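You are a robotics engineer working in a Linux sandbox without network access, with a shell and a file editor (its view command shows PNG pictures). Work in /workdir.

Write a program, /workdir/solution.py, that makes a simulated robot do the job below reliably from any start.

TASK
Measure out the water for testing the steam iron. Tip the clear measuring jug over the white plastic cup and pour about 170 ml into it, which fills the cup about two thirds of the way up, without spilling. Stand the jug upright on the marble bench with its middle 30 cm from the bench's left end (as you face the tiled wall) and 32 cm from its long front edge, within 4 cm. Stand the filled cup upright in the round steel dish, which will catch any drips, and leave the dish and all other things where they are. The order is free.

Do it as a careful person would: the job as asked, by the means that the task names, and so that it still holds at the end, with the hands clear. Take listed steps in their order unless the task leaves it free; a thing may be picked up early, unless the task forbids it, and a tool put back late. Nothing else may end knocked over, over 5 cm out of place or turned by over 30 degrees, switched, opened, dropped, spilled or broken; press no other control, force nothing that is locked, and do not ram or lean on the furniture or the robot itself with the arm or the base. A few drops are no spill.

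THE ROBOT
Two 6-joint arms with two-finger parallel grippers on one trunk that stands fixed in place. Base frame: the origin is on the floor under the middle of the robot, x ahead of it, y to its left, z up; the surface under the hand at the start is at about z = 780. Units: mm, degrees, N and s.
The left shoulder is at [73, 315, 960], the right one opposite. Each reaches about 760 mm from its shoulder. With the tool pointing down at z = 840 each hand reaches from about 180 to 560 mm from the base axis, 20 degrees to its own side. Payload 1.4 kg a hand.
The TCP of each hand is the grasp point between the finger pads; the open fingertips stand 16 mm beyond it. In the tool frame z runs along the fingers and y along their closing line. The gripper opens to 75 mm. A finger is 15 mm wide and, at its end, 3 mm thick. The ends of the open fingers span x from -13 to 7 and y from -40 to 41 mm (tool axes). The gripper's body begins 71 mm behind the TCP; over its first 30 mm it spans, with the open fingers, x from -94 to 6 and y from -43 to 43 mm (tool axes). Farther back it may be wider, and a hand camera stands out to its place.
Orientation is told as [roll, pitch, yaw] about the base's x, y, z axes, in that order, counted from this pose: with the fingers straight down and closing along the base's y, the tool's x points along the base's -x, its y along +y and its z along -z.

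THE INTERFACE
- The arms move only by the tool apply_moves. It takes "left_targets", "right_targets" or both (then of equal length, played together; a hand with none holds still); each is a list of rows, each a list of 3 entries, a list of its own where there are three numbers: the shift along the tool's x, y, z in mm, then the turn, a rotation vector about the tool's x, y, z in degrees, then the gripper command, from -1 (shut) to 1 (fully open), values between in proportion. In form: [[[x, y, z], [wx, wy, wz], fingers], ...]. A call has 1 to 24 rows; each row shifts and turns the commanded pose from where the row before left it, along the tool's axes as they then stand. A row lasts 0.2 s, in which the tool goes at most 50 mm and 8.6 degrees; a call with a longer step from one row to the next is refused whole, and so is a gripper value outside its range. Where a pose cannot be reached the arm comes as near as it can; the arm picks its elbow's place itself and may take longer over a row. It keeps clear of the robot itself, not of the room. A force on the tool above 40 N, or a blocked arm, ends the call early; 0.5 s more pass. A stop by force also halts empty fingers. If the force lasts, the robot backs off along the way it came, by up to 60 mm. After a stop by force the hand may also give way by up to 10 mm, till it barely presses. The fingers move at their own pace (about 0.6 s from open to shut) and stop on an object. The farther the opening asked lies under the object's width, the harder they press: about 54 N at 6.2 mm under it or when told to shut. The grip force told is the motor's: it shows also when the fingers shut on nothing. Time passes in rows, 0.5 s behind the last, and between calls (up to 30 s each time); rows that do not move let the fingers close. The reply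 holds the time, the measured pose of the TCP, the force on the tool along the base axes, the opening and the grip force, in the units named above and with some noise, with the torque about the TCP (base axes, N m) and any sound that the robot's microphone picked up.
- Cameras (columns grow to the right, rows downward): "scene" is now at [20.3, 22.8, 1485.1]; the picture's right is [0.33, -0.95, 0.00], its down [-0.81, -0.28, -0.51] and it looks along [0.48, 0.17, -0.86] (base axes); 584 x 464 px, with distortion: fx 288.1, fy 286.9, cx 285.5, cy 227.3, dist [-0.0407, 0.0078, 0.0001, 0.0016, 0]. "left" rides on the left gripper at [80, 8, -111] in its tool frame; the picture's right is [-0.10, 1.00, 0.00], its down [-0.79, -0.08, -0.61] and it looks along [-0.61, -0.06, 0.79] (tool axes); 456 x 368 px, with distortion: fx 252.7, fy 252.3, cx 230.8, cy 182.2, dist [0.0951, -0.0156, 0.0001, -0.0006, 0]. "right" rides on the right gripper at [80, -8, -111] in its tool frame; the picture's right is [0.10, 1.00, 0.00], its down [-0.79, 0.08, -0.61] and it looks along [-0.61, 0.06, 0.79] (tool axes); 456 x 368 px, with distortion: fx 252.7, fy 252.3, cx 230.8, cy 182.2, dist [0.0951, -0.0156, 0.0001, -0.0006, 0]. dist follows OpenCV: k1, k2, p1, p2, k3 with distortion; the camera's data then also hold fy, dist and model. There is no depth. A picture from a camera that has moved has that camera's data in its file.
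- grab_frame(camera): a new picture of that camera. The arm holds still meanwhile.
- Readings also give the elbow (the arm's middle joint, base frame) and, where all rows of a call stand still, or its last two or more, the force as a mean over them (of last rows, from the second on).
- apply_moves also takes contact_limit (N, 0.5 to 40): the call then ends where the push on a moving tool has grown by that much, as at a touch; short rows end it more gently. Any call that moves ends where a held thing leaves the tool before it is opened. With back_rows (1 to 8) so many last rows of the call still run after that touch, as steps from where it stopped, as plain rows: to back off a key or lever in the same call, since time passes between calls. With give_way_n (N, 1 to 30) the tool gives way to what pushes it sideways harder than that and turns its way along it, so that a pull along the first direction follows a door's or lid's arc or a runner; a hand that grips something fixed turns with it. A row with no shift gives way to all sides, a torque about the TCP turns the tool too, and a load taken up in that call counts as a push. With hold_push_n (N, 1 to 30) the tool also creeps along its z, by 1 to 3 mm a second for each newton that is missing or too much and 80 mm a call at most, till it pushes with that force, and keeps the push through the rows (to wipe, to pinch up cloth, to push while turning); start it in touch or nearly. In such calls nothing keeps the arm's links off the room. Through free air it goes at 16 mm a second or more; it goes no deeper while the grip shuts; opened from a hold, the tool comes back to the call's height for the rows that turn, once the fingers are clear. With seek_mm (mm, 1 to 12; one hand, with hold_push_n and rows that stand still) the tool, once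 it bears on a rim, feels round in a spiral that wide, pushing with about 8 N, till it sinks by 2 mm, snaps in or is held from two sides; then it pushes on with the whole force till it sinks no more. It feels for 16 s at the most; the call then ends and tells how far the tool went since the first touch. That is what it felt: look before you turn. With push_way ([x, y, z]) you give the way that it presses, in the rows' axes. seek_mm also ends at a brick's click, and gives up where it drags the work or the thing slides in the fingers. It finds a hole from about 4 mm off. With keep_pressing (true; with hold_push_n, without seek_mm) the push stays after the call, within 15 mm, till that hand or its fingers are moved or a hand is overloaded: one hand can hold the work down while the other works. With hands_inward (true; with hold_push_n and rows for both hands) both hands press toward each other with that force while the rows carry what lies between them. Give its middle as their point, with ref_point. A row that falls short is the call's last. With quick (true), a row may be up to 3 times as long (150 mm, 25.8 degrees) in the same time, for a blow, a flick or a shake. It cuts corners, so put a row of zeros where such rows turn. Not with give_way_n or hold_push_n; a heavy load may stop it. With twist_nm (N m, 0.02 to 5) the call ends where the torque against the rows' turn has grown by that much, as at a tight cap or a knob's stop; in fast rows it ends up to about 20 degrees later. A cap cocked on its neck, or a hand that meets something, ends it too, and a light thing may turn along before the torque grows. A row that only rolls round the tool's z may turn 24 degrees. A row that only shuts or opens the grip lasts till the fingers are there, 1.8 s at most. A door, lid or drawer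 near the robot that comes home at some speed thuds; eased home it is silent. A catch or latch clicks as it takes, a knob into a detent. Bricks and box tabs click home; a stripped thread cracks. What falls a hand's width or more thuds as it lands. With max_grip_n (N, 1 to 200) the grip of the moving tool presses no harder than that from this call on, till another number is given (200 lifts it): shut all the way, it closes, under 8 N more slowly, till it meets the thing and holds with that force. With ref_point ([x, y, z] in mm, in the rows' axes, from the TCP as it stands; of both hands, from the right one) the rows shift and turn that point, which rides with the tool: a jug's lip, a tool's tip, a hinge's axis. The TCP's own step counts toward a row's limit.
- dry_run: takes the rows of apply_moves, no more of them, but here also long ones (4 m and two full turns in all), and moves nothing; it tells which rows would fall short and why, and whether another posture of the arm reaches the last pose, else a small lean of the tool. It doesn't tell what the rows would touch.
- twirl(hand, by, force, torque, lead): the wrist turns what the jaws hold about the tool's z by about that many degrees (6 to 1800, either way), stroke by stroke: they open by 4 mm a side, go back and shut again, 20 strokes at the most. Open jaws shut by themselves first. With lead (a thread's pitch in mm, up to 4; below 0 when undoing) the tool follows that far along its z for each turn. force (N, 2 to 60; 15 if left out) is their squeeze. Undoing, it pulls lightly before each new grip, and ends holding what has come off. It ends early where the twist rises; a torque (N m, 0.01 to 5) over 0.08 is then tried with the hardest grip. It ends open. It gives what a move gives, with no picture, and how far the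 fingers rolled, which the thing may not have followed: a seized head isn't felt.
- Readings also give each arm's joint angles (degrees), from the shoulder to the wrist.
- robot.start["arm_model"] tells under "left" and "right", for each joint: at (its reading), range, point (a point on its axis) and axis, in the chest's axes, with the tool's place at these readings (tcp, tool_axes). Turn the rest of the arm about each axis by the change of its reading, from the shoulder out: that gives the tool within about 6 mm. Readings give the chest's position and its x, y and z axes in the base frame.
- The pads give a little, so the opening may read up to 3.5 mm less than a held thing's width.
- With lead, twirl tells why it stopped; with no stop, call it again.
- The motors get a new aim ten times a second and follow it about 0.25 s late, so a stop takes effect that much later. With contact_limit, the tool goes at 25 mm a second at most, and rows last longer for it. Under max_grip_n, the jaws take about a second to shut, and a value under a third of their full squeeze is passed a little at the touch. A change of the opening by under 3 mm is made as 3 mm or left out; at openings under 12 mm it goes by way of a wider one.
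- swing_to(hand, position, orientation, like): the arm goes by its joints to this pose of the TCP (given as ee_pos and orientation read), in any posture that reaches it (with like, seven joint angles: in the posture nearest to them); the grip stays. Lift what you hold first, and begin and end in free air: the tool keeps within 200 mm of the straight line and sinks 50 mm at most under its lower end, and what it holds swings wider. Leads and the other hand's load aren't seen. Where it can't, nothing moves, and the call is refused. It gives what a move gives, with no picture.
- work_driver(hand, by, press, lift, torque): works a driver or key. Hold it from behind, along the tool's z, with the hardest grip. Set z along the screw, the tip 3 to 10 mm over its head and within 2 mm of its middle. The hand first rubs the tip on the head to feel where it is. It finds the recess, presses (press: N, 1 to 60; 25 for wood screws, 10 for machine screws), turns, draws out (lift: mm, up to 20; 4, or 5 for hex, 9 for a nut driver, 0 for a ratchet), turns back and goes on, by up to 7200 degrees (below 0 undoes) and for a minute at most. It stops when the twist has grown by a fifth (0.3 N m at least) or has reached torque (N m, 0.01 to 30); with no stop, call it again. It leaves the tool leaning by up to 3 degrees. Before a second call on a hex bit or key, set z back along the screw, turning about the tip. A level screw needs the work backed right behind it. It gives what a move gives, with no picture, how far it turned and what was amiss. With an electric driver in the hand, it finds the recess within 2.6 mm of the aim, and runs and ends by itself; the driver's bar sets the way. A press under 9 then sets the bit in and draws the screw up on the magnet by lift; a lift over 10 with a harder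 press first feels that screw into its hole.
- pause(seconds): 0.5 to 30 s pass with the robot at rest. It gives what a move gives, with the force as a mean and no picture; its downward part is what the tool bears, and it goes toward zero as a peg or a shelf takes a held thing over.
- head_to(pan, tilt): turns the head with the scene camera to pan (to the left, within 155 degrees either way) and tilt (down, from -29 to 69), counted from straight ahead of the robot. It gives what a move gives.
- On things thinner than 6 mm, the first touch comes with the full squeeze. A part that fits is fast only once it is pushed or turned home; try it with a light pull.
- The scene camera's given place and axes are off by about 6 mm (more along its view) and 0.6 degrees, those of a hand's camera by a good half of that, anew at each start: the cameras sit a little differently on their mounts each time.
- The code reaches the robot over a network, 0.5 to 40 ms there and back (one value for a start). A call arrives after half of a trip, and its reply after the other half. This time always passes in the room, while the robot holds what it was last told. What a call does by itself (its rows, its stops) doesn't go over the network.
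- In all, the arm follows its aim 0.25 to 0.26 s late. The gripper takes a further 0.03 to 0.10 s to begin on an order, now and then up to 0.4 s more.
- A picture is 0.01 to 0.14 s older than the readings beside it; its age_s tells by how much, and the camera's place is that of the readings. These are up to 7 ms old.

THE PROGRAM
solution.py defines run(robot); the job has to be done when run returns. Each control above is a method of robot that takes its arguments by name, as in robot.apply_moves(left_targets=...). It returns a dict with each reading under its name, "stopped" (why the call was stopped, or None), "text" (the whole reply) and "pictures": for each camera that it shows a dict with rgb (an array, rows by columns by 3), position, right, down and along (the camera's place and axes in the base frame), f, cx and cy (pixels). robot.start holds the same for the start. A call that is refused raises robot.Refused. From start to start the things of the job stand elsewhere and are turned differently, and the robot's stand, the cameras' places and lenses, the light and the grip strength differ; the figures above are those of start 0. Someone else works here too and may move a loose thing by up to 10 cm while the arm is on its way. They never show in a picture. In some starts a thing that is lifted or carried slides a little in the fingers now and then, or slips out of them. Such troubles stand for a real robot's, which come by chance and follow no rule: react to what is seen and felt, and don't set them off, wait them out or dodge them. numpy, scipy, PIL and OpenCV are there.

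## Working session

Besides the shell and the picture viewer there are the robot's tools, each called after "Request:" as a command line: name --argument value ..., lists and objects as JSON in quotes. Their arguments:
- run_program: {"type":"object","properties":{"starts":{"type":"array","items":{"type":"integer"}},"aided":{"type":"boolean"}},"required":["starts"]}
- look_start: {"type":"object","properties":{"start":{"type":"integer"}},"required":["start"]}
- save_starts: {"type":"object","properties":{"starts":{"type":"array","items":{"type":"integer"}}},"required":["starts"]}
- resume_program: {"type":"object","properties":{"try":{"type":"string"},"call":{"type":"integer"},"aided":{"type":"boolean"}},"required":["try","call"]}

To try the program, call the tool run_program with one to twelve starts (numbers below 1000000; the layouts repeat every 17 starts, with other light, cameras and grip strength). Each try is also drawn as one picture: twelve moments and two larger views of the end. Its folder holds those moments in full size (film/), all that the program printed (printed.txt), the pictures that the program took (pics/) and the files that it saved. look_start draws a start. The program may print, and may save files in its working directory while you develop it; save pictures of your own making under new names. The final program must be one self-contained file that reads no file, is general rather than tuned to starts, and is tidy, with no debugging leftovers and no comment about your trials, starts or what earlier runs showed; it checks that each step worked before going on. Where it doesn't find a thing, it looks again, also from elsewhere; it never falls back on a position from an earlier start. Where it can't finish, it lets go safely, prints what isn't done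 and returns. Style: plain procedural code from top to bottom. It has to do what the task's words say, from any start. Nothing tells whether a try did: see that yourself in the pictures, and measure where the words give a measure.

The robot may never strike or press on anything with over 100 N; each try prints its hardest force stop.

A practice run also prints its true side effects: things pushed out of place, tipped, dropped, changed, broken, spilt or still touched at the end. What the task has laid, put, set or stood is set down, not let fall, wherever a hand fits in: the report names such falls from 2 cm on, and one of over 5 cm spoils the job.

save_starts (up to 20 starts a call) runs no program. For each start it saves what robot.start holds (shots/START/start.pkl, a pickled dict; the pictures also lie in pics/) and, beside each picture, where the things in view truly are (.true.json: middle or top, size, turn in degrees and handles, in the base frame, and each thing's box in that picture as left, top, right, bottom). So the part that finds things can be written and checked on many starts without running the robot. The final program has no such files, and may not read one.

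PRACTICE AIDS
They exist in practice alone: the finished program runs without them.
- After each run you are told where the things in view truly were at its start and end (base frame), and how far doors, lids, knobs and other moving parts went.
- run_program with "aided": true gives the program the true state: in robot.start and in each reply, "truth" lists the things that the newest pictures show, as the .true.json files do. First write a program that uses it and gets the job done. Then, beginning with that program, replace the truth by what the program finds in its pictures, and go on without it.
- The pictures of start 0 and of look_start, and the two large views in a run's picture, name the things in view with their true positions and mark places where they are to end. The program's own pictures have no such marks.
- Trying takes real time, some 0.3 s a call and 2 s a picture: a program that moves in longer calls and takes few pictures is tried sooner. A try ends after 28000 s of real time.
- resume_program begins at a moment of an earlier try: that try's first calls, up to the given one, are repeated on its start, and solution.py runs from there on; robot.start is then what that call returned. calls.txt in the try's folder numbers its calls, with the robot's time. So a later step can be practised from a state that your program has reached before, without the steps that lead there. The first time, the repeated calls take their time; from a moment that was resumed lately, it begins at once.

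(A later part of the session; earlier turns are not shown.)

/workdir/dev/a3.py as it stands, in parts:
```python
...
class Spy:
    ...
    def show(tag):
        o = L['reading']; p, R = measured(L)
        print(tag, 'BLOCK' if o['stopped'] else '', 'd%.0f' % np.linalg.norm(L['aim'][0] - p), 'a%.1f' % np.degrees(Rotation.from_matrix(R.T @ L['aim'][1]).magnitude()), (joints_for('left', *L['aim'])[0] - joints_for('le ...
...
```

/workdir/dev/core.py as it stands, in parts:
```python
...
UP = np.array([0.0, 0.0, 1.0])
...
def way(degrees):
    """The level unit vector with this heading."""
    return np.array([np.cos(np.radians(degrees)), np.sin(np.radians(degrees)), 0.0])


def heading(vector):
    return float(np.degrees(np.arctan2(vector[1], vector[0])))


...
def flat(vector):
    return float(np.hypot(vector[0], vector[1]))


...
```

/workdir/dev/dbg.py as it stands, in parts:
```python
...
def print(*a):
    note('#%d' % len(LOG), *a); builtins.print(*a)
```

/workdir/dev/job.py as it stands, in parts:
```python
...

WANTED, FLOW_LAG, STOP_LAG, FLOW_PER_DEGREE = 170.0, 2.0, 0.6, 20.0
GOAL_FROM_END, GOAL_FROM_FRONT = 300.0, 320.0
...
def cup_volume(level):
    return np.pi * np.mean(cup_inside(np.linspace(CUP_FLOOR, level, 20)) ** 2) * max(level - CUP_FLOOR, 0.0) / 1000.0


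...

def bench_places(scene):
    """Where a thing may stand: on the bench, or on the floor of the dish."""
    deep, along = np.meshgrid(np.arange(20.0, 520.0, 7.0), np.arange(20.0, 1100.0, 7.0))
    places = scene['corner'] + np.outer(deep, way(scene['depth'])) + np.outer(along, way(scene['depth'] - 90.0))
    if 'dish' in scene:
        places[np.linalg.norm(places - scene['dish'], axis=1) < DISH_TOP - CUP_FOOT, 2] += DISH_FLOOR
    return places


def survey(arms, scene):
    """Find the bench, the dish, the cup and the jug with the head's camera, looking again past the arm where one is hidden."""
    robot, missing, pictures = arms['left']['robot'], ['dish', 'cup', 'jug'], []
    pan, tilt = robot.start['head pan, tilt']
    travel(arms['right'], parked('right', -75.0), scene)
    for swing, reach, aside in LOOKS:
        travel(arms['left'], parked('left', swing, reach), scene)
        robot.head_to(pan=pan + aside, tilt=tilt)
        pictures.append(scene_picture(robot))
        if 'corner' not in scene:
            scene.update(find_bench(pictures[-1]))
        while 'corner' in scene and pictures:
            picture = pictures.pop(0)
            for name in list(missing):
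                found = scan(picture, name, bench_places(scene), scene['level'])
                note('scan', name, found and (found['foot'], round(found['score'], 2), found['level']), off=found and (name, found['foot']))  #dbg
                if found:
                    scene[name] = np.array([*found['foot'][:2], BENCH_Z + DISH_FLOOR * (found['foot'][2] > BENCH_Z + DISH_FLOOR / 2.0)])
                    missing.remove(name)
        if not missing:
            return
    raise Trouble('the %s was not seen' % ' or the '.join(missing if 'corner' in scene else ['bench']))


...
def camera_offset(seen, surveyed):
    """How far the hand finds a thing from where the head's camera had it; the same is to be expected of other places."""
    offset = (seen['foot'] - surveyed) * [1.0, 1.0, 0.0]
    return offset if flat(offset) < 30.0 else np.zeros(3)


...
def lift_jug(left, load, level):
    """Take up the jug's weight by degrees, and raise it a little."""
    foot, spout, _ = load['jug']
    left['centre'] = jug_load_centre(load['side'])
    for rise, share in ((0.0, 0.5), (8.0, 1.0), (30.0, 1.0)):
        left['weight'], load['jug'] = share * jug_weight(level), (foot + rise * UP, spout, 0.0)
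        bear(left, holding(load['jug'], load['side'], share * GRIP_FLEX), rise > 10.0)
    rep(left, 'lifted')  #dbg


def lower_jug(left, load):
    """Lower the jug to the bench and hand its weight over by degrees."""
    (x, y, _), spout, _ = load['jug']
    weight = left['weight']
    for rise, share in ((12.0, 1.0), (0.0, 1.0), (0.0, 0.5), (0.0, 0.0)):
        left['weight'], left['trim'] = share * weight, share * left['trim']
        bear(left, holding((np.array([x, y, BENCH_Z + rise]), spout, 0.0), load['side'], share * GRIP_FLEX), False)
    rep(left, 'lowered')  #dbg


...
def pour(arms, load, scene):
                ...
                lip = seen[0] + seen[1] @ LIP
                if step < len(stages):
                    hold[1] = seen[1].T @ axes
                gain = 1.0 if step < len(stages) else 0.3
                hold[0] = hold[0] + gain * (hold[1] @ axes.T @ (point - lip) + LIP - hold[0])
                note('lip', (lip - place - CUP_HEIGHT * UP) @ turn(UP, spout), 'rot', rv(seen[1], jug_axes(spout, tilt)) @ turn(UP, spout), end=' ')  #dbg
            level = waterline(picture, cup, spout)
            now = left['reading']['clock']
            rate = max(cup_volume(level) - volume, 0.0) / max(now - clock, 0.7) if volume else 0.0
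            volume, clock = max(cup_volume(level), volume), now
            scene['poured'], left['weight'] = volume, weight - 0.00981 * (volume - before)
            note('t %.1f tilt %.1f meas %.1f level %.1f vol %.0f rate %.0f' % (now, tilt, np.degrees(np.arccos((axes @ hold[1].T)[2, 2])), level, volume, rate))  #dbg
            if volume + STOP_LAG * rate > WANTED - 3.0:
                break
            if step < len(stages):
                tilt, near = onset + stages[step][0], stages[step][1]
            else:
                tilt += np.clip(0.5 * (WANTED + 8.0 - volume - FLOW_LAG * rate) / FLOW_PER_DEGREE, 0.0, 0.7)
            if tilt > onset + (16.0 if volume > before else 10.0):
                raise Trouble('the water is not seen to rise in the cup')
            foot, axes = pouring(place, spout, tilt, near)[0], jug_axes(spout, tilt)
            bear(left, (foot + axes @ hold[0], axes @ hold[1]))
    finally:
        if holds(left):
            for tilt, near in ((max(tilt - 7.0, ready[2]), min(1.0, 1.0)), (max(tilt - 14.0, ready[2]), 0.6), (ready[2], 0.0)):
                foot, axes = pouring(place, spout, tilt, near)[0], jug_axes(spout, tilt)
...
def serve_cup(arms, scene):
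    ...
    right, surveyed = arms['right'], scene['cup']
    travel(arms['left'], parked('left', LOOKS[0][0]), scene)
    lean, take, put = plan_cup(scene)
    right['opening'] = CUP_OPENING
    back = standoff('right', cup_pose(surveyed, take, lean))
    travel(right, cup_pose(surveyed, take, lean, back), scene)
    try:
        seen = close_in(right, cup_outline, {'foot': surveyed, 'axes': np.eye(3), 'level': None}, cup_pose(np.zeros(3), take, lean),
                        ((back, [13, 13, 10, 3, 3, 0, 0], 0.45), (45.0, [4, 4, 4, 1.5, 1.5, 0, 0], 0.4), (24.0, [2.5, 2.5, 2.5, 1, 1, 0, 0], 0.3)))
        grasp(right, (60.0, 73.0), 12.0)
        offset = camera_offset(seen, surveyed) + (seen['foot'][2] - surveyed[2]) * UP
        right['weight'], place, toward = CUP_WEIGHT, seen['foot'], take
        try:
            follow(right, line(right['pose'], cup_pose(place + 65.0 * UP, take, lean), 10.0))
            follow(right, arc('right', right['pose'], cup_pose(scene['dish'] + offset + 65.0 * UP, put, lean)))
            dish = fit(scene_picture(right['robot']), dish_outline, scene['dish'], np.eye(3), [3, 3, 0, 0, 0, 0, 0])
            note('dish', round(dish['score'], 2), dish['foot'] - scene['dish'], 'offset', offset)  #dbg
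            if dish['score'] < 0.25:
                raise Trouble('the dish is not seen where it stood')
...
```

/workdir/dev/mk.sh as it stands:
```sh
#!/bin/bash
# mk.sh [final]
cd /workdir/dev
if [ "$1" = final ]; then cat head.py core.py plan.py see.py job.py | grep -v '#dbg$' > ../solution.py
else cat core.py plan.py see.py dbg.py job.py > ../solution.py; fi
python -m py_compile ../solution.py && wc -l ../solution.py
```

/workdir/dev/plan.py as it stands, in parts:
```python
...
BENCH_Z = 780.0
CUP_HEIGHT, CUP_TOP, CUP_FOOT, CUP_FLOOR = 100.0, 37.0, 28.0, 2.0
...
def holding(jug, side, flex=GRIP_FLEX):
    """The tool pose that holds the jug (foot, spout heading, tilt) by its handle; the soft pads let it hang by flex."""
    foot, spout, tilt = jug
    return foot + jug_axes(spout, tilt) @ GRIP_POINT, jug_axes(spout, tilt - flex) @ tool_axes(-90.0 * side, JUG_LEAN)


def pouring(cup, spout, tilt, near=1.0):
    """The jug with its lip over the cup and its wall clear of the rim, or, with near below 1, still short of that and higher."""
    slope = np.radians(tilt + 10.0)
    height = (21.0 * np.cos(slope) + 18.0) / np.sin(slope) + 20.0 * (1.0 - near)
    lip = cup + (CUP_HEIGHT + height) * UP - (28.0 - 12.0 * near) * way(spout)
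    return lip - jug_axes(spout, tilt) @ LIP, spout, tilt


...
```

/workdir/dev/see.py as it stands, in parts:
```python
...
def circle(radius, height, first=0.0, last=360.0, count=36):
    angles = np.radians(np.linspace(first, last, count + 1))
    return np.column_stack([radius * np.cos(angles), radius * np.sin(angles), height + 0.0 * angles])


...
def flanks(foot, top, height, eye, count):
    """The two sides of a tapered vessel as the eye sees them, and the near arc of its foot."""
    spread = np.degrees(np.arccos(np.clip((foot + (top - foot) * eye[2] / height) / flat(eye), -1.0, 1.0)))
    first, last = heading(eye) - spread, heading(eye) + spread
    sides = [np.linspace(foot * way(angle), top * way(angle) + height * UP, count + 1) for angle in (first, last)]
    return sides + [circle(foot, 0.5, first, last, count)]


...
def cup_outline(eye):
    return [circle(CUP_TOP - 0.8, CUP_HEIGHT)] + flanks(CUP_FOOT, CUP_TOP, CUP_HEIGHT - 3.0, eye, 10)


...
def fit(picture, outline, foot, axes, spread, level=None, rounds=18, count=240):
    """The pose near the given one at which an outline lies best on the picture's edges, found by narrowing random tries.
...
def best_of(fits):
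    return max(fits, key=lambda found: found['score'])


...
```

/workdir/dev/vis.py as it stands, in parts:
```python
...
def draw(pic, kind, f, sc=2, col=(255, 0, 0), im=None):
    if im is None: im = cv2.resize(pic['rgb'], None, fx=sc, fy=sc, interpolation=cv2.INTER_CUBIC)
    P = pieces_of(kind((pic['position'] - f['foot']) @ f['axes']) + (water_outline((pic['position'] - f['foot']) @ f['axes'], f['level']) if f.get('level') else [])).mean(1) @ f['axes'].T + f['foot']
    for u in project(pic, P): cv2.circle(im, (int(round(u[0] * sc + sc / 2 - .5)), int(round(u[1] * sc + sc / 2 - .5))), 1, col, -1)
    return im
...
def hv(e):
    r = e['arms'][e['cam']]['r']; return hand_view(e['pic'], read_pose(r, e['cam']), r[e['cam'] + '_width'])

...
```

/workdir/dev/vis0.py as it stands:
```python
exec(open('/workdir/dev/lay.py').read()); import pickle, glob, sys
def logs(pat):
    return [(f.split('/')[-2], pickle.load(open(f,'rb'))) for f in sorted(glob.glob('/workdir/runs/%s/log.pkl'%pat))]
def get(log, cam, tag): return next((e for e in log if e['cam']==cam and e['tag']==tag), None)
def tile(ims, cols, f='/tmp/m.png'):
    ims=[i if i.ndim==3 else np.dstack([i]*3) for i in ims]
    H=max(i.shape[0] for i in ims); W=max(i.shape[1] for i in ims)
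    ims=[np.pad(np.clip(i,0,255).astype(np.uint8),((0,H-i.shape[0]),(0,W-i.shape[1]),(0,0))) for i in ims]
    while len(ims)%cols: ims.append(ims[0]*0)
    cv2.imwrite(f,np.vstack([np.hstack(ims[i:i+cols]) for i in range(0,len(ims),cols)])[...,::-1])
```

```bash
cd /workdir; d=$(ls -d runs/* | tail -1); echo $d; cut -c1-200 $d/dbg.txt; cat $d/printed.txt | tail -20
```

```text
runs/042_start5
scan dish (([ 391.5, -178. ,  779.9]), (0.76), None)
scan cup (([482.1,  32.7, 779.4]), (0.59), None)
scan jug (([531.4, 292.9, 782.3]), (0.53), (83.24136513723904))
jug off [-78.  103.4   0. ] cup off [ 90.6 210.7   0. ]
over 0.58 [1.4 7.  6.9] 97.65 82.66
close 80.00 0.57 [ 0.   3.6 -2.4] [ 0.3 -0.4 -1.3] 81.08
close 42.00 0.47 [-2.4  1.5  3.8] [-0.3 -0.3  0.5] 80.38
 41.8 l grasp [544.8 211.7 858.7] e [1.3 1.5 1.4] [ 1.2  0.1 -0.2] trim [ 0.4  0.5 -0.3  0.1  0.7 -0. ] w 9.80
 44.1 l lifted [538.5 215.7 869.9] e [ -5.    5.5 -17.4] [0.7 2.5 0.4] trim [ 0.2 -0.1 -0.3 -0.   0.7 -0. ] w 9.80
watch 0.79 [ 3.2 14.4 -7. ] [-1.4 -1.   0. ] onset 48.64 side 1
   jug 0.45 cup 0.76 [486.1  47.  773.1] lip [-33.2   3.4  56.5] rot [5.6 1.  0.7] t 60.5 tilt 31.6 meas 33.1 level 0.0 vol 0 rate 0
   jug 0.45 cup 0.77 [486.1  47.  773.2] lip [-17.9  -4.5  79.5] rot [ 0.1 -0.3  0.2] t 61.8 tilt 31.6 meas 31.3 level 0.0 vol 0 rate 0
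   jug 0.5 cup 0.77 [486.1  46.9 773.1] lip [-21.2   6.1  59.6] rot [ 1.1 -1.2  2.8] t 62.8 tilt 36.6 meas 35.4 level 0.0 vol 0 rate 0
   jug 0.47 cup 0.75 [486.   47.  773.1] lip [-18.7   4.5  31.7] rot [ 1.1  2.4 -0.5] t 63.9 tilt 39.6 meas 42.1 level 0.0 vol 0 rate 0
   jug 0.43 cup 0.76 [486.1  47.  773.1] lip [-13.5   5.7  40.4] rot [-1.1 -1.7  1.2] t 64.9 tilt 41.6 meas 41.3 level 0.0 vol 0 rate 0
   jug 0.46 cup 0.76 [486.1  47.  773.2] lip [-15.8   9.1  37.9] rot [ 0.2 -1.1  4.3] t 65.9 tilt 42.3 meas 42.3 level 0.0 vol 0 rate 0
   jug 0.44 cup 0.76 [486.1  46.8 773.3] lip [-11.8   0.5  44.1] rot [-1.2 -1.5  1.4] t 67.0 tilt 43.0 meas 42.6 level 0.0 vol 0 rate 0
   jug 0.47 cup 0.76 [486.1  46.8 773.4] lip [-14.3  -1.   38.3] rot [ 0.3 -0.2  1.2] t 67.9 tilt 43.7 meas 43.5 level 0.0 vol 0 rate 0
   jug 0.46 cup 0.76 [486.   46.8 773.4] lip [-15.8  -1.7  36.2] rot [ 0.1 -0.7  1.3] t 69.0 tilt 44.4 meas 44.9 level 0.0 vol 0 rate 0
   jug 0.46 cup 0.77 [486.1  46.8 773.4] lip [-17.8   0.6  34.3] rot [ 0.3 -0.9  1.5] t 69.9 tilt 45.1 meas 45.7 level 0.0 vol 0 rate 0
   jug 0.44 cup 0.76 [486.1  46.7 773.6] lip [-17.9   1.8  33.5] rot [-0.  -0.9  2.4] t 70.9 tilt 45.8 meas 46.0 level 0.0 vol 0 rate 0
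   jug 0.49 cup 0.75 [486.2  46.6 773.7] lip [-17.2  -2.6  35.6] rot [-1.2 -0.9  1.4] t 71.9 tilt 46.5 meas 47.2 level 0.0 vol 0 rate 0
   jug 0.47 cup 0.76 [486.2  46.5 773.7] lip [-16.6   0.1  34.3] rot [-0.7 -0.8  2.8] t 73.0 tilt 47.2 meas 46.9 level 0.0 vol 0 rate 0
   jug 0.47 cup 0.73 [486.2  46.5 773.9] lip [-17.3   2.2  31.7] rot [-0.1 -1.4  1.2] t 73.9 tilt 47.9 meas 48.4 level 0.0 vol 0 rate 0
   jug 0.46 cup 0.75 [486.2  46.4 774. ] lip [-16.6   1.9  32.6] rot [ 1.  -0.6  0.5] t 74.9 tilt 48.6 meas 48.6 level 0.0 vol 0 rate 0
   jug 0.47 cup 0.75 [486.4  46.2 774. ] lip [-16.2   1.4  33.2] rot [-0.1 -1.6  1.5] t 75.9 tilt 49.3 meas 49.4 level 0.0 vol 0 rate 0
   jug 0.46 cup 0.75 [486.4  46.3 774.1] lip [-18.    2.9  31.7] rot [-0.5 -1.6  1.2] t 76.9 tilt 50.0 meas 50.3 level 0.0 vol 0 rate 0
   jug 0.48 cup 0.73 [486.4  46.2 774.1] lip [-18.1   3.3  30.6] rot [-0.3 -1.4  2.1] t 77.9 tilt 50.7 meas 51.1 level 0.0 vol 0 rate 0
   jug 0.48 cup 0.73 [486.6  46.3 773.9] lip [-15.8  -1.6  37. ] rot [-0.1 -1.7  2.3] t 79.0 tilt 51.4 meas 51.4 level 0.0 vol 0 rate 0
   jug 0.53 cup 0.75 [486.5  46.4 773.7] lip [-12.4  -8.   41.8] rot [-3.  -2.8  1.3] t 80.0 tilt 52.1 meas 51.1 level 0.0 vol 0 rate 0
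   jug 0.49 cup 0.75 [486.4  46.4 773.7] lip [-13.3  -2.3  38.7] rot [-0.5 -2.3  3.1] t 81.0 tilt 52.8 meas 52.1 level 34.5 vol 81 rate 0
   jug 0.47 cup 0.7 [486.3  46.4 773.6] lip [-14.2   0.5  35.8] rot [-0.4 -2.9  2.9] t 82.0 tilt 53.5 meas 52.9 level 36.0 vol 85 rate 4
   jug 0.48 cup 0.71 [486.3  46.5 773.4] lip [-16.3   2.1  31.8] rot [ 1.  -2.1  3.4] t 83.1 tilt 54.2 meas 54.1 level 41.0 vol 99 rate 13
   jug 0.49 cup 0.72 [486.2  46.6 773.4] lip [-14.9  -3.6  34.3] rot [-1.5 -2.9  1. ] t 84.1 tilt 54.9 meas 54.6 level 49.0 vol 123 rate 23
   jug 0.46 cup 0.73 [486.3  46.6 773.3] lip [-16.1  -1.8  32.8] rot [-1.  -1.5  0.6] t 85.1 tilt 55.1 meas 54.8 level 53.0 vol 135 rate 12
   jug 0.48 cup 0.73 [486.2  46.6 773.4] lip [-16.4  -1.   32.1] rot [-0.6 -1.8  0.3] t 86.1 tilt 55.6 meas 55.2 level 57.0 vol 147 rate 12
   jug 0.51 cup 0.73 [486.3  46.7 773.4] lip [-14.2  -3.2  34.7] rot [-1.7 -2.4  1.3] t 87.1 tilt 55.8 meas 55.6 level 59.0 vol 154 rate 6
   jug 0.5 cup 0.72 [486.3  46.6 773.5] lip [-15.7  -1.9  32.4] rot [-1.5 -2.3  1.1] t 88.1 tilt 56.1 meas 56.0 level 64.5 vol 171 rate 18
POURED level 67.0 vol 180 cup 0.73
109.3 l lowered [528.7 170.  859.7] e [4.3 0.4 7.7] [ 0.8 -2.5  0.1] trim [-0. -0. -0. -0. -0.  0.] w 9.70
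scan dish (([ 383.9, -173.9,  792.2]), (0.71), None)
scan cup (([482.3,  32.7, 779.3]), (0.58), None)
scan jug (([615.2, 192.4, 782.1]), (0.56), (63.63572378035491))
jug off [6.1 0.9 0. ] cup off [ 98.4 206.6 -14. ]
close 80.00 0.43 [-6.8  8.8 -2.5] [0.8 2.5 0. ] None
#36 A step did not work: the right hand does not see clearly what it is to take
scan dish (([ 384.1, -174. ,  792. ]), (0.71), None)
scan cup (([482.2,  32.8, 779.6]), (0.57), None)
scan jug (([615.1, 192.5, 782.1]), (0.55), (63.98957062245579))
jug off [6. 1. 0.] cup off [ 98.  206.8 -14. ]
close 80.00 0.44 [-12.9   8.2   2.8] [0.4 4.3 0. ] None
#38 A step did not work: the right hand does not see clearly what it is to take
scan dish (([ 383.8, -173.9,  792.5]), (0.71), None)
scan cup (([482.3,  32.7, 779.3]), (0.58), None)
scan jug (([615.1, 192.4, 782.6]), (0.56), (63.870670787264054))
jug off [6.  0.9 0. ] cup off [ 98.5 206.6 -14. ]
close 80.00 0.43 [-5.5  9.  -4.4] [-0.2  3.6  0. ] None
#40 A step did not work: the right hand does not see clearly what it is to take
scan dish (([ 384.3, -174.2,  791.5]), (0.71), None)
scan cup (([482.1,  32.7, 779.6]), (0.58), None)
scan jug (([614.9, 192.4, 782.3]), (0.55), (63.57743498302606))
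jug off [5.8 0.9 0. ] cup off [ 97.8 206.8 -14. ]
close 80.00 0.43 [-8.7  7.4  0.5] [1.1 0.7 0. ] None
#42 A step did not work: the right hand does not see clearly what it is to take
scan dish (([ 384.3, -174.2,  791.4]), (0.72), None)
scan cup (([482.3,  32.7, 779.3]), (0.58), None)
scan jug (([616.2, 193. , 780.8]), (0.56), (63.814879641834004))
jug off [7.2 1.5 0. ] cup off [ 98.  206.9 -14. ]
close 80.00 0.43 [-4.9  8.5 -5.6] [-0.5  4.7  0. ] None
#44 A step did not work: the right hand does not see clearly what it is to take
scan dish (([ 383.8, -174. ,  792.2]), (0.71), None)
scan cup (([482.2,  32.7, 779.4]), (0.58), None)
scan jug (([615. , 192.4, 782.3]), (0.56), (63.43712606539492))
jug off [6.  0.9 0. ] cup off [ 98.4 206.7 -14. ]
close 80.00 0.44 [-6.4  8.7 -3.3] [0.3 2.7 0. ] None
#46 A step did not work: the right hand does not see clearly what it is to take
scan dish (([ 383.9, -174. ,  792.1]), (0.71), None)
scan cup (([482.3,  32.7, 779.3]), (0.58), None)
scan jug (([614.9, 192.4, 782.6]), (0.56), (63.338862389751775))
jug off [5.8 0.9 0. ] cup off [ 98.4 206.7 -14. ]
#47 Not done: the cup does not stand in the dish
A step did not work: the right hand does not see clearly what it is to take
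A step did not work: the right hand does not see clearly what it is to take
A step did not work: the right hand does not see clearly what it is to take
A step did not work: the right hand does not see clearly what it is to take
A step did not work: the right hand does not see clearly what it is to take
A step did not work: the right hand does not see clearly what it is to take
Not done: the cup does not stand in the dish
```

```bash
cd /workdir/dev; cat > /tmp/t.py <<'E'
exec(open('/workdir/dev/vis.py').read())
name, log = logs('042*')[0]
print([(i, e['cam'][0]) for i, e in enumerate(log)])
ims = []
e = log[35]; pic = hv(e)
f = best_of([fit(pic, cup_outline, np.array([482., 33, 780]), np.eye(3), [13, 13, 10, 3, 3, 0, 0], None, 24, 600) for _ in range(2)]); print(f)
ims.append(draw(pic, cup_outline, f, 1.5)[::-1, ::-1])
for k in (33,):
    pic = hv(log[k]); f = fit(pic, cup_outline, np.array([486., 46, 773]), np.eye(3), [3, 3, 3, 3, 3, 0, 0]); ims.append(cv2.resize(pic['rgb'], None, fx=1.5, fy=1.5)[::-1, ::-1])
for k in (25, 31):
    pic = hv(log[k]); ims.append(cv2.resize(pic['rgb'], None, fx=1.5, fy=1.5)[::-1, ::-1])
tile(ims, 2)
E
python /tmp/t.py
```

```text
[(0, 's'), (1, 'l'), (2, 'l'), (3, 'l'), (4, 'r'), (5, 'r'), (6, 'r'), (7, 'r'), (8, 'r'), (9, 'r'), (10, 'r'), (11, 'r'), (12, 'r'), (13, 'r'), (14, 'r'), (15, 'r'), (16, 'r'), (17, 'r'), (18, 'r'), (19, 'r'), (20, 'r'), (21, 'r'), (22, 'r'), (23, 'r'), (24, 'r'), (25, 'r'), (26, 'r'), (27, 'r'), (28, 'r'), (29, 'r'), (30, 'r'), (31, 'r'), (32, 'r'), (33, 'r'), (34, 's'), (35, 'r'), (36, 's'), (37, 'r'), (38, 's'), (39, 'r'), (40, 's'), (41, 'r'), (42, 's'), (43, 'r'), (44, 's'), (45, 'r'), (46, 's')]
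{'foot': array([478.3,  40.2, 787.2]), 'axes': array([[ 1.,  0.,  0.],
       [ 0.,  1., -0.],
       [-0.,  0.,  1.]]), 'level': None, 'score': np.float32(0.4335315)}
```

View /tmp/m.png

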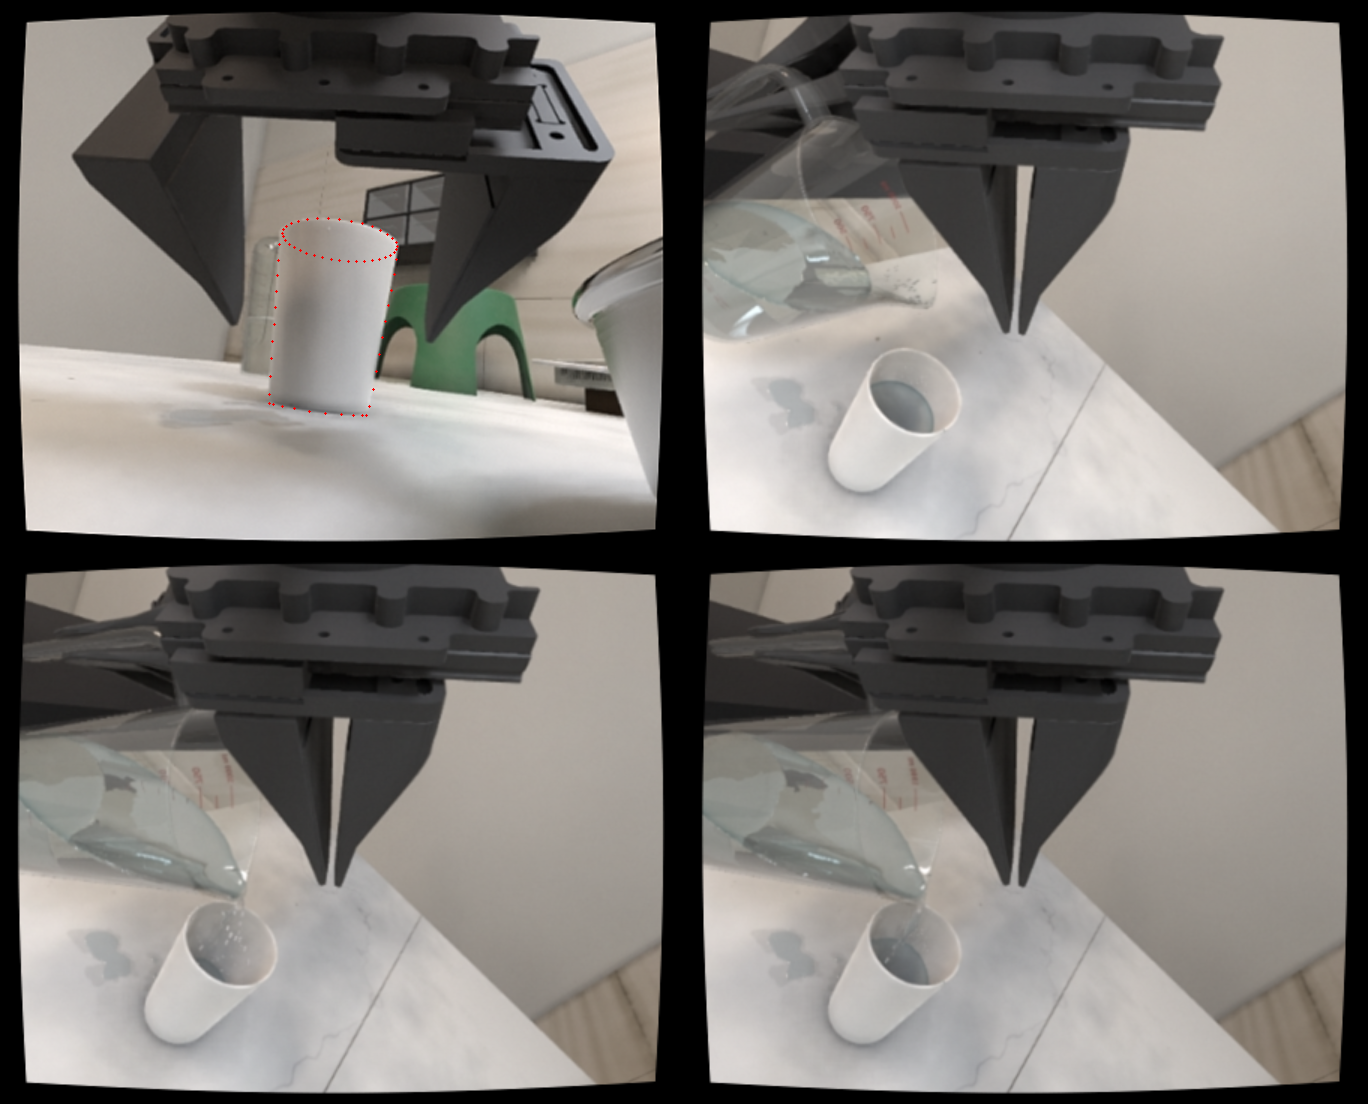

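```bash
cd /workdir/dev; cat > /tmp/t.py <<'E'
exec(open('/workdir/dev/vis.py').read())
name, log = logs('042*')[0]
ims = []
for k in (4, 5, 8, 12, 16, 17, 18, 19, 20, 21, 22, 23, 24, 26, 28):
    im = np.ascontiguousarray(cv2.resize(log[k]['pic']['rgb'][::-1, ::-1][150:330, 20:200], None, fx=1.55, fy=1.55, interpolation=cv2.INTER_CUBIC))
    cv2.putText(im, str(k), (3, 14), 0, .5, (255, 0, 0), 1); ims.append(im)
tile(ims, 5)
E
python /tmp/t.py
```

```text
(no output)
```

View /tmp/m.png

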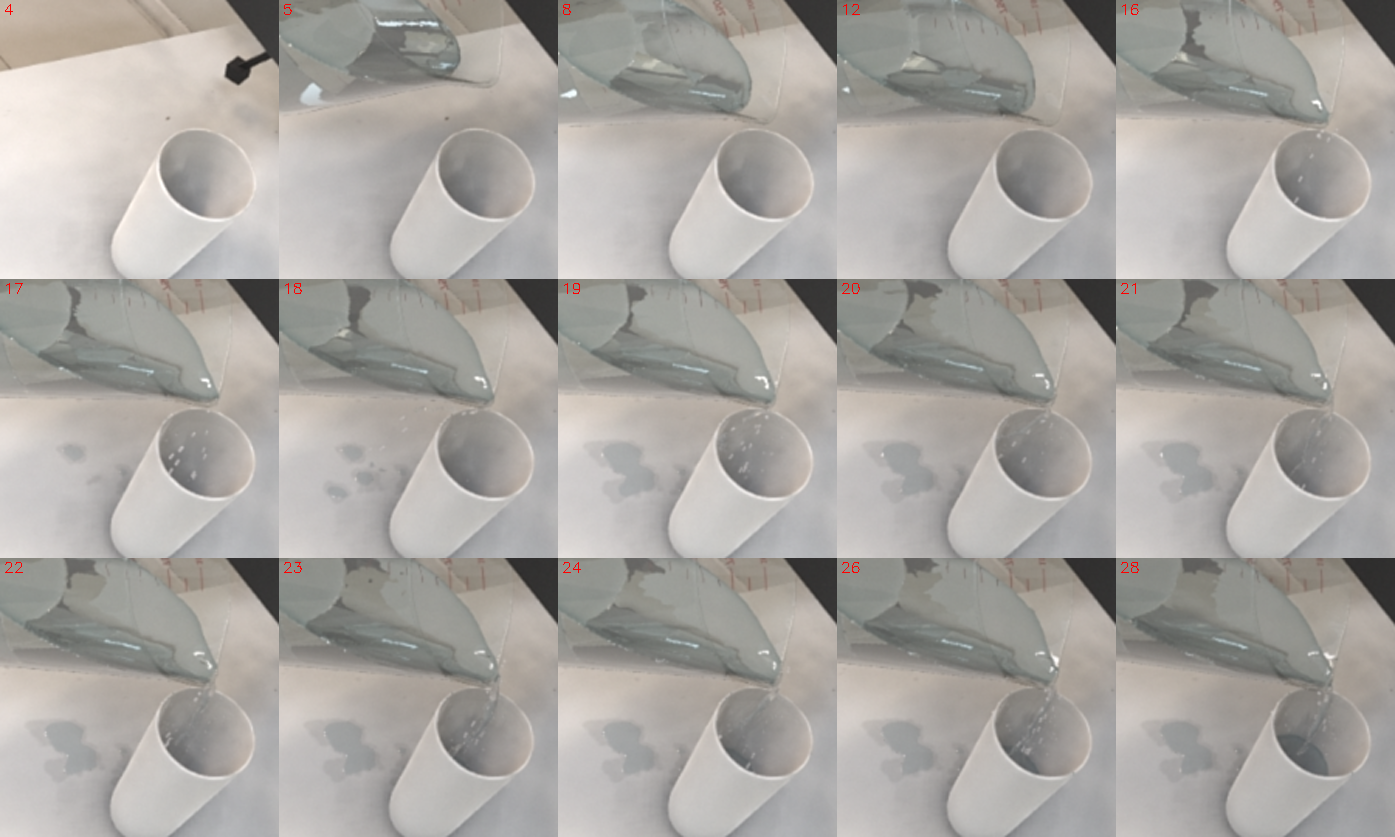

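```bash
cd /workdir/dev; python - <<'E'
s = open('plan.py').read()
s = s.replace("height = (21.0 * np.cos(slope) + 18.0) / np.sin(slope) + 20.0 * (1.0 - near)", "height = (34.0 * np.cos(slope) + 14.0) / np.sin(slope) + 14.0 * (1.0 - near)")
s = s.replace("(28.0 - 12.0 * near) * way(spout)", "(22.0 - 19.0 * near) * way(spout)")
open('plan.py', 'w').write(s)
s = open('see.py').read()
s = s.replace("""    return [circle(CUP_TOP - 0.8, CUP_HEIGHT)] + flanks(""", """    half = 180.0 if eye[2] > CUP_HEIGHT else 75.0
    return [circle(CUP_TOP - 0.8, CUP_HEIGHT, heading(eye) - half, heading(eye) + half, int(half / 5.0))] + flanks(""")
open('see.py', 'w').write(s)
s = open('job.py').read()
s = s.replace('def bench_places(scene):\n    """Where a thing may stand: on the bench, or on the floor of the dish."""', 'def bench_places(scene, name):\n    """Where a thing may stand: on the bench, or, the cup, on the floor of the dish."""')
s = s.replace("    if 'dish' in scene:\n        places[", "    if name == 'cup' and 'dish' in scene:\n        places[").replace("bench_places(scene), scene", "bench_places(scene, name), scene")
s = s.replace("WANTED, FLOW_LAG, STOP_LAG, FLOW_PER_DEGREE = 170.0, 2.0, 0.6, 20.0", "WANTED, FLOW_LAG, STOP_LAG, FLOW_PER_DEGREE = 170.0, 1.3, 0.6, 20.0")
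s = s.replace("np.clip(0.5 * (WANTED + 8.0 - volume - FLOW_LAG * rate) / FLOW_PER_DEGREE, 0.0, 0.7)", "np.clip(0.5 * (WANTED + 20.0 - volume - FLOW_LAG * rate) / FLOW_PER_DEGREE, 0.0, 1.5)")
s = s.replace("""        rate = max(cup_volume(level) - volume, 0.0) / max(now - clock, 0.7) if volume else 0.0
""", """        rate = min(max(cup_volume(level) - volume, 0.0) / max(now - clock, 0.7), 30.0)
""")
s = s.replace("if volume + STOP_LAG * rate > WANTED - 3.0:", "if volume + (STOP_LAG + 0.5) * rate > WANTED:")
s = s.replace("""    offset = (seen['foot'] - surveyed) * [1.0, 1.0, 0.0]
    return offset if flat(offset) < 30.0 else np.zeros(3)""", """    offset = seen['foot'] - surveyed
    return offset if flat(offset) < 30.0 else offset * UP""")
s = s.replace("offset = camera_offset(seen, surveyed) + (seen['foot'][2] - surveyed[2]) * UP", "offset = camera_offset(seen, surveyed)")
s = s.replace("""    (x, y, _), spout, _ = load['jug']
    weight = left['weight']
    for rise, share in ((12.0, 1.0), (0.0, 1.0), (0.0, 0.5), (0.0, 0.0)):""", """    foot, spout, _ = load['jug']
    weight = left['weight']
    for rise, share in ((-18.0, 1.0), (-30.0, 1.0), (-30.0, 0.5), (-30.0, 0.0)):""").replace("holding((np.array([x, y, BENCH_Z + rise]), spout, 0.0)", "holding((foot + rise * UP, spout, 0.0)")
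s = s.replace("[13, 13, 10, 3, 3, 0, 0], 0.45), (45.0, [4, 4, 4, 1.5, 1.5, 0, 0], 0.4)", "[13, 13, 10, 3, 3, 0, 0], 0.35), (45.0, [4, 4, 4, 1.5, 1.5, 0, 0], 0.3)").replace("[2.5, 2.5, 2.5, 1, 1, 0, 0], 0.3)", "[2.5, 2.5, 2.5, 1, 1, 0, 0], 0.25)")
open('job.py', 'w').write(s)
E
./mk.sh; cat > show.sh <<'E'
#!/bin/bash
# show.sh RUNPAT [egrep -v pattern]
for d in $(ls -d /workdir/runs/$1* | sort -V); do echo "== $(basename $d)"; egrep -v "${2:-zzzz}" $d/dbg.txt | cut -c1-${3:-170}; done
E
chmod +x show.sh
```

```text
1051 ../solution.py
```

Request:
run_program --starts '[5,8]' --aided true

```text
start 5: the program ran to its end; ended at 280 s after 164 calls; force stops 0; side effects: none; picture: runs/043_start5/film.png
truly, at the start (base frame, mm): measuring jug middle [535.0, 290.0, 852.0], turned -82.0 degrees; plastic cup middle [482.0, 39.0, 830.0], turned 11.0 degrees; marble bench top top [710.0, 110.0, 780.0], turned -90.0 degrees; screw dish top [393.0, -173.0, 794.0], turned -89.0 degrees; steel parts dish middle [393.0, -173.0, 801.0], turned -89.0 degrees
truly, at the end (base frame, mm): measuring jug middle [603.0, 197.0, 852.0], turned -156.0 degrees; plastic cup middle [386.0, -167.0, 844.0], turned 32.0 degrees; marble bench top top [710.0, 110.0, 780.0], turned -90.0 degrees
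truly, parts that move: large fibre router front antenna turns from 4 (shut) to 95 (open) degrees: 4.4 at the start, 4.4 to 4.4 on the way, 4.4 at the end
A step did not work: the dish was not seen
A step did not work: the dish was not seen

start 8: the program ran to its end; ended at 278 s after 173 calls; force stops 1, the hardest at 40 N; side effects: none; picture: runs/043_start8/film.png
truly, at the start (base frame, mm): measuring jug middle [527.0, 253.0, 852.0], turned 99.0 degrees; plastic cup middle [451.0, -69.0, 830.0], turned -98.0 degrees; marble bench top top [810.0, 10.0, 780.0], turned -90.0 degrees; screw dish top [444.0, -238.0, 794.0], turned -10.0 degrees; steel parts dish middle [444.0, -238.0, 801.0], turned -10.0 degrees
truly, at the end (base frame, mm): measuring jug middle [712.0, 109.0, 852.0], turned 63.0 degrees; plastic cup middle [441.0, -234.0, 844.0], turned -90.0 degrees; marble bench top top [810.0, 10.0, 780.0], turned -90.0 degrees
truly, parts that move: large fibre router front antenna turns from 4 (shut) to 95 (open) degrees: 4.4 at the start, 4.4 to 4.4 on the way, 4.4 at the end
A step did not work: the water is not seen to rise in the cup
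A step did not work: the left hand was stopped: stopped in row 24 (left hand): the force on the tool passed its limit at 40 N (the readings are from after the stop); the commanded pose is now the measured one
```

```bash
cd /workdir; dev/show.sh 043 | sed 's/cup 0.[0-9]* \[[^]]*\] //'
```

```text
== 043_start5
scan dish (([ 391.7, -178. ,  779.6]), (0.76), None)
scan cup (([482. ,  32.7, 779.5]), (0.59), None)
scan jug (([531.3, 292.7, 782.3]), (0.53), (83.40230012264445))
jug off [-78.1 103.2   0. ] cup off [ 90.3 210.8   0. ]
over 0.59 [1.8 6.8 6.7] 97.41 82.59
close 80.00 0.58 [ 0.1  4.2 -2.4] [ 0.4 -0.2 -1.5] 80.90
close 42.00 0.47 [-2.3  0.7  3.4] [-0.7 -0.3 -0.2] 79.89
 44.2 l grasp [543.5 211.2 859.4] e [1.7 1.4 1.9] [ 1.5 -0.2 -0.3] trim [ 0.6  0.5 -0.1 -0.3  0.7 -0.1] w 9.70
 46.6 l lifted [536.5 217.8 870.1] e [ -5.3   8.  -17.4] [0.8 2.9 0.8] trim [ 0.3 -0.  -0.1 -0.8  0.7 -0.1] w 9.70
watch 0.78 [ 3.8 14.2 -6.3] [-1.3 -1.   0. ] onset 48.85 side 1
   jug 0.5 lip [-24.3   5.3  64.4] rot [7.7 0.6 3.7] t 64.0 tilt 31.9 meas 33.0 level 0.0 vol 0 rate 0
   jug 0.52 lip [-15.1   3.9  81.1] rot [ 0.6 -0.7  3.3] t 65.5 tilt 31.9 meas 31.2 level 0.0 vol 0 rate 0
   jug 0.48 lip [-14.7   7.   50.1] rot [0.5 0.6 1.6] t 66.6 tilt 36.9 meas 37.4 level 0.0 vol 0 rate 0
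   jug 0.48 lip [-4.   3.5 43.4] rot [-0.6  1.   1.2] t 67.7 tilt 39.9 meas 40.8 level 0.0 vol 0 rate 0
   jug 0.47 lip [-2.5  1.7 44.2] rot [0.6 0.  0.5] t 68.8 tilt 41.9 meas 41.7 level 0.0 vol 0 rate 0
   jug 0.45 lip [-1.3  1.7 44.8] rot [ 1.9 -0.9  1.3] t 70.0 tilt 43.4 meas 42.9 level 0.0 vol 0 rate 0
   jug 0.43 lip [-2.  -1.8 43.5] rot [ 0.5 -0.7  0. ] t 71.2 tilt 44.9 meas 44.6 level 0.0 vol 0 rate 0
   jug 0.47 lip [-1.5 -1.5 43.4] rot [-0.4 -1.1  0.1] t 72.3 tilt 46.4 meas 46.0 level 0.0 vol 0 rate 0
   jug 0.51 lip [-2.9  4.1 40.7] rot [ 2.1 -1.1  2.2] t 73.4 tilt 47.9 meas 47.5 level 0.0 vol 0 rate 0
   jug 0.49 lip [-2.4  2.4 39. ] rot [ 1.8 -1.2  1.7] t 74.5 tilt 49.4 meas 49.5 level 0.0 vol 0 rate 0
   jug 0.48 lip [-1.  -0.1 40.4] rot [ 0.8 -2.2  0.8] t 75.7 tilt 50.9 meas 50.3 level 0.0 vol 0 rate 0
   jug 0.46 lip [-1.5 -1.3 38.2] rot [-0.1 -1.7  1. ] t 76.9 tilt 52.4 meas 51.9 level 0.0 vol 0 rate 0
   jug 0.53 lip [-1.7 -5.7 39.9] rot [-0.8 -2.9 -0.8] t 78.0 tilt 53.9 meas 53.3 level 0.0 vol 0 rate 0
   jug 0.52 lip [ 0.  -5.8 37.5] rot [-0.9 -1.5 -0.3] t 79.1 tilt 55.4 meas 54.7 level 0.0 vol 0 rate 0
   jug 0.54 lip [-0.9 -1.2 37.4] rot [-0.2 -2.3  0.8] t 80.2 tilt 56.9 meas 55.7 level 55.0 vol 141 rate 30
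POURED level 65.5 vol 175 cup 0.75
101.8 l lowered [526.4 169.6 862.6] e [2.1 0.3 5.5] [ 0.6 -1.6  0.1] trim [-0. -0. -0. -0. -0.  0.] w 9.70
scan dish (([ 391.6, -178. ,  779.6]), (0.76), None)
scan cup (([482.1,  32.7, 779.6]), (0.58), None)
scan jug (([614.4, 192.3, 782.5]), (0.57), (63.52714044197316))
jug off [5.4 0.9 0. ] cup off [ 90.5 210.7   0. ]
close 80.00 0.62 [-7.6  7.6 -1.5] [1.  1.1 0. ] None
close 45.00 0.7 [-3.4  2.   3.5] [0.4 0.  0. ] None
close 24.00 0.69 [ 1.7  2.3 -0.9] [-0.3  1.   0. ] None
137.1 r grasp [477.7  42.2 843.3] e [-0.5  0.1  0. ] [0.3 0.1 0.3] trim [-0.1  0.5 -0.2  0.  -0.1  0. ] w 68.90
dish 0.38 [ 0.1 -0.   0. ] offset [-2.5 12.5  8.2]
149.2 r cup down [ 384.  -169.2  852.3] e [-2.8 -0.4 -2.9] [-0.3  0.8 -0.2] trim [ 0.  -0.   0.1 -0.4  0.2  0. ] w 68.90
scan dish None
scan cup (([ 384.1, -172.6,  792.6]), (0.53), None)
scan jug (([614.3, 192.3, 782.4]), (0.57), (63.52697599494164))
scan dish None
scan dish None
scan dish None
scan dish None
#31 A step did not work: the dish was not seen
scan dish None
scan cup (([ 384.6, -172.8,  792.4]), (0.51), None)
scan jug (([614.5, 192.5, 782.2]), (0.56), (63.5079851774112))
scan dish None
scan dish None
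scan dish None
scan dish None
#36 A step did not work: the dish was not seen
scan dish None
scan cup (([ 383.7, -172.3,  792.8]), (0.52), None)
scan jug (([615.3, 192.4, 781.3]), (0.56), (63.682861362792465))
scan dish None
scan dish None
scan dish None
scan dish (([ 392.3, -178.1,  781.3]), (0.52), None)
jug off [6.2 0.9 0. ] cup off [-8.6  5.8 14. ]
== 043_start8
scan dish (([ 440. , -239.5,  779.6]), (0.83), None)
scan cup (([446.9, -70.1, 779.2]), (0.46), None)
scan jug (([522. , 235.8, 781.2]), (0.53), (81.62965534043704))
jug off [-174.   140.8    0. ] cup off [  6.9 169.4   0. ]
over 0.66 [15.5  2.7 12.4] -84.29 82.29
close 80.00 0.6 [-3.9  7.1 -6.8] [ 1.6 -1.8  2.4] 80.17
close 42.00 0.63 [-2.1 -2.3  8.7] [ 0.  -1.  -0.1] 81.22
 41.5 l grasp [516.  332.5 866. ] e [-0.8  0.8  0.7] [-0.1 -0.2  0.5] trim [-0.2  0.2 -0.4  0.2 -0.   0. ] w 9.90
 43.8 l lifted [511.6 331.6 882.4] e [ -5.2  -0.1 -12.9] [0.3 2.7 0.3] trim [-0.2 -0.1 -0.4 -0.3 -0.2  0. ] w 9.50
watch 0.75 [ 7.   1.7 12.5] [ 1.2 -0.2  0. ] onset 48.26 side -1
   jug 0.36 lip [-19.8  -9.1  62.3] rot [-5.1 -4.4 -2.5] t 59.9 tilt 31.3 meas 27.2 level 0.0 vol 0 rate 0
   jug 0.33 lip [-23.6  -0.2  65.5] rot [-0.6  0.  -0.2] t 61.4 tilt 31.3 meas 31.3 level 0.0 vol 0 rate 0
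   jug 0.35 lip [-12.4  -1.8  53.7] rot [ 0.2 -0.6 -0.3] t 62.6 tilt 36.3 meas 35.6 level 0.0 vol 0 rate 0
   jug 0.35 lip [-0.6 -1.2 46.1] rot [-0.9 -0.7 -0.5] t 63.8 tilt 39.3 meas 38.6 level 0.0 vol 0 rate 0
   jug 0.36 lip [-1.3 -2.6 42.3] rot [-0.5 -0.4 -0.9] t 64.9 tilt 41.3 meas 41.0 level 0.0 vol 0 rate 0
   jug 0.37 lip [-2.1 -2.7 40.3] rot [-0.4 -0.7 -0.8] t 66.0 tilt 42.8 meas 42.2 level 0.0 vol 0 rate 0
   jug 0.35 lip [-2.2 -2.2 38.6] rot [ 0.2 -0.6 -0.7] t 67.1 tilt 44.3 meas 43.9 level 0.0 vol 0 rate 0
   jug 0.35 lip [-3.4 -4.6 31.5] rot [-0.3 -0.  -1.5] t 68.2 tilt 45.8 meas 45.4 level 0.0 vol 0 rate 0
   jug 0.37 lip [-0.8 -0.1 36.4] rot [-0.5 -0.4 -0.7] t 69.4 tilt 47.3 meas 47.0 level 0.0 vol 0 rate 0
   jug 0.35 lip [-3.2 -2.9 30.2] rot [-0.1  0.2 -1. ] t 70.5 tilt 48.8 meas 48.3 level 0.0 vol 0 rate 0
   jug 0.36 lip [-2.2 -2.2 32.8] rot [-0.8 -0.1 -0.3] t 71.6 tilt 50.3 meas 49.7 level 0.0 vol 0 rate 0
   jug 0.39 lip [ 3.   0.7 36.3] rot [-0.4 -1.8 -0.6] t 72.7 tilt 51.8 meas 51.7 level 0.0 vol 0 rate 0
   jug 0.39 lip [ 1.1  2.3 37.9] rot [ 1.1 -2.4 -0.9] t 73.8 tilt 53.3 meas 53.2 level 0.0 vol 0 rate 0
   jug 0.4 lip [-0.8  1.6 33.6] rot [ 1.  -1.6 -0.6] t 74.9 tilt 54.8 meas 55.1 level 0.0 vol 0 rate 0
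   jug 0.41 lip [-1.1  1.7 37. ] rot [ 0.8 -1.  -1. ] t 76.0 tilt 56.3 meas 57.0 level 0.0 vol 0 rate 0
   jug 0.41 lip [-6.2  3.2 36.2] rot [ 2.1  0.9 -1.1] t 77.0 tilt 57.8 meas 59.0 level 0.0 vol 0 rate 0
 96.0 l lowered [737.  181.7 869.4] e [3.3 0.2 5.9] [-0.8 -1.2 -0.7] trim [ 0.  0.  0.  0. -0.  0.] w 9.40
#21 A step did not work: the water is not seen to rise in the cup
scan dish (([ 440. , -239.5,  779.7]), (0.83), None)
scan cup (([447. , -70.2, 779.2]), (0.41), None)
scan jug (([686.7, 101.8, 780.2]), (0.55), (58.64747112591853))
jug off [-1.  12.3  0. ] cup off [  7.  169.3   0. ]
over 0.5 [ 48.8 -11.8 -12.3] -162.64 75.30
STOP apply_moves stopped in row 24 (left hand): the force on the tool passed its limit at 40 N (the readings are from after the stop); the commanded pose is now the measu
#23 A step did not work: the left hand was stopped: stopped in row 24 (left hand): the force on the tool passed its limit at 40 N (the readings are from after the stop); 
scan dish (([ 439.9, -239.5,  779.8]), (0.83), None)
scan cup (([446.8, -70. , 779.5]), (0.41), None)
scan jug (([682.6, 101.2, 782.5]), (0.54), (61.21127855496293))
jug off [-1.7  7.9  0. ] cup off [  6.9 169.5   0. ]
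over 0.59 [27.8 -2.3 17.9] -125.07 56.44
close 80.00 0.61 [ 1.2  6.5 -3.9] [ 1.7 -2.8  2.4] 57.22
close 42.00 0.59 [-0.5 -2.2  2.8] [-0.4 -0.9  0.2] 56.53
166.1 l grasp [741.9 179.5 864.2] e [-0.8 -0.5 -1.3] [-1.1  0.7  0.1] trim [-0.2  1.5 -0.   1.   0.  -0.2] w 9.70
168.4 l lifted [735.6 181.1 862.2] e [ -7.1   1.1 -33.3] [0.8 4.  0.8] trim [-0.2  0.6 -0.2  0.5 -0.4 -0.2] w 9.70
watch 0.73 [ 3.8  5.  12.9] [1.9 0.  0. ] onset 57.25 side -1
   jug 0.43 lip [-17.   -8.2  42.8] rot [-6.  -4.2 -3.4] t 183.5 tilt 40.3 meas 36.2 level 74.0 vol 203 rate 0
POURED level 74.0 vol 203 cup 0.76
204.4 l lowered [740.8 177.5 864.5] e [ 2.6 -0.1  3.9] [-0.4 -0.9 -0.7] trim [-0. -0. -0. -0. -0. -0.] w 9.70
scan dish (([ 440. , -239.6,  779.6]), (0.83), None)
scan cup (([447. , -69.9, 779.4]), (0.42), None)
scan jug (([698.8,  94.2, 780.3]), (0.53), (58.49950326585869))
jug off [11.1  4.8  0. ] cup off [  7.  169.7   0. ]
close 80.00 0.59 [-7.4  4.1 -3.6] [2.9 1.4 0. ] None
close 45.00 0.62 [-5.3  0.1  7. ] [ 0.6 -1.2 -0. ] None
close 24.00 0.68 [ 3.9  1.5 -4.4] [-0.6  0.8 -0. ] None
237.4 r grasp [445.  -68.7 844.3] e [ 1.1 -0.3  0.9] [ 0.2 -0.1  0.3] trim [-0.   0.4 -0.2  0.  -0.1 -0. ] w 69.20
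dish 0.41 [ 1.  -1.1  0. ] offset [-0.6  6.3  8.5]
248.7 r cup down [ 435.7 -236.6  856. ] e [-0.6 -0.8  0.5] [ 0.  -0.1 -0.1] trim [-0.   0.  -0.3 -0.6  0.1  0.1] w 69.20
scan dish None
scan cup (([ 436.2, -236.3,  793.4]), (0.55), None)
scan jug (([698.9,  94.3, 780.3]), (0.54), (58.59968547704786))
scan dish None
scan dish (([ 437.9, -237.1,  779.8]), (0.53), None)
jug off [11.2  4.8  0. ] cup off [-1.7  0.8 14. ]
```

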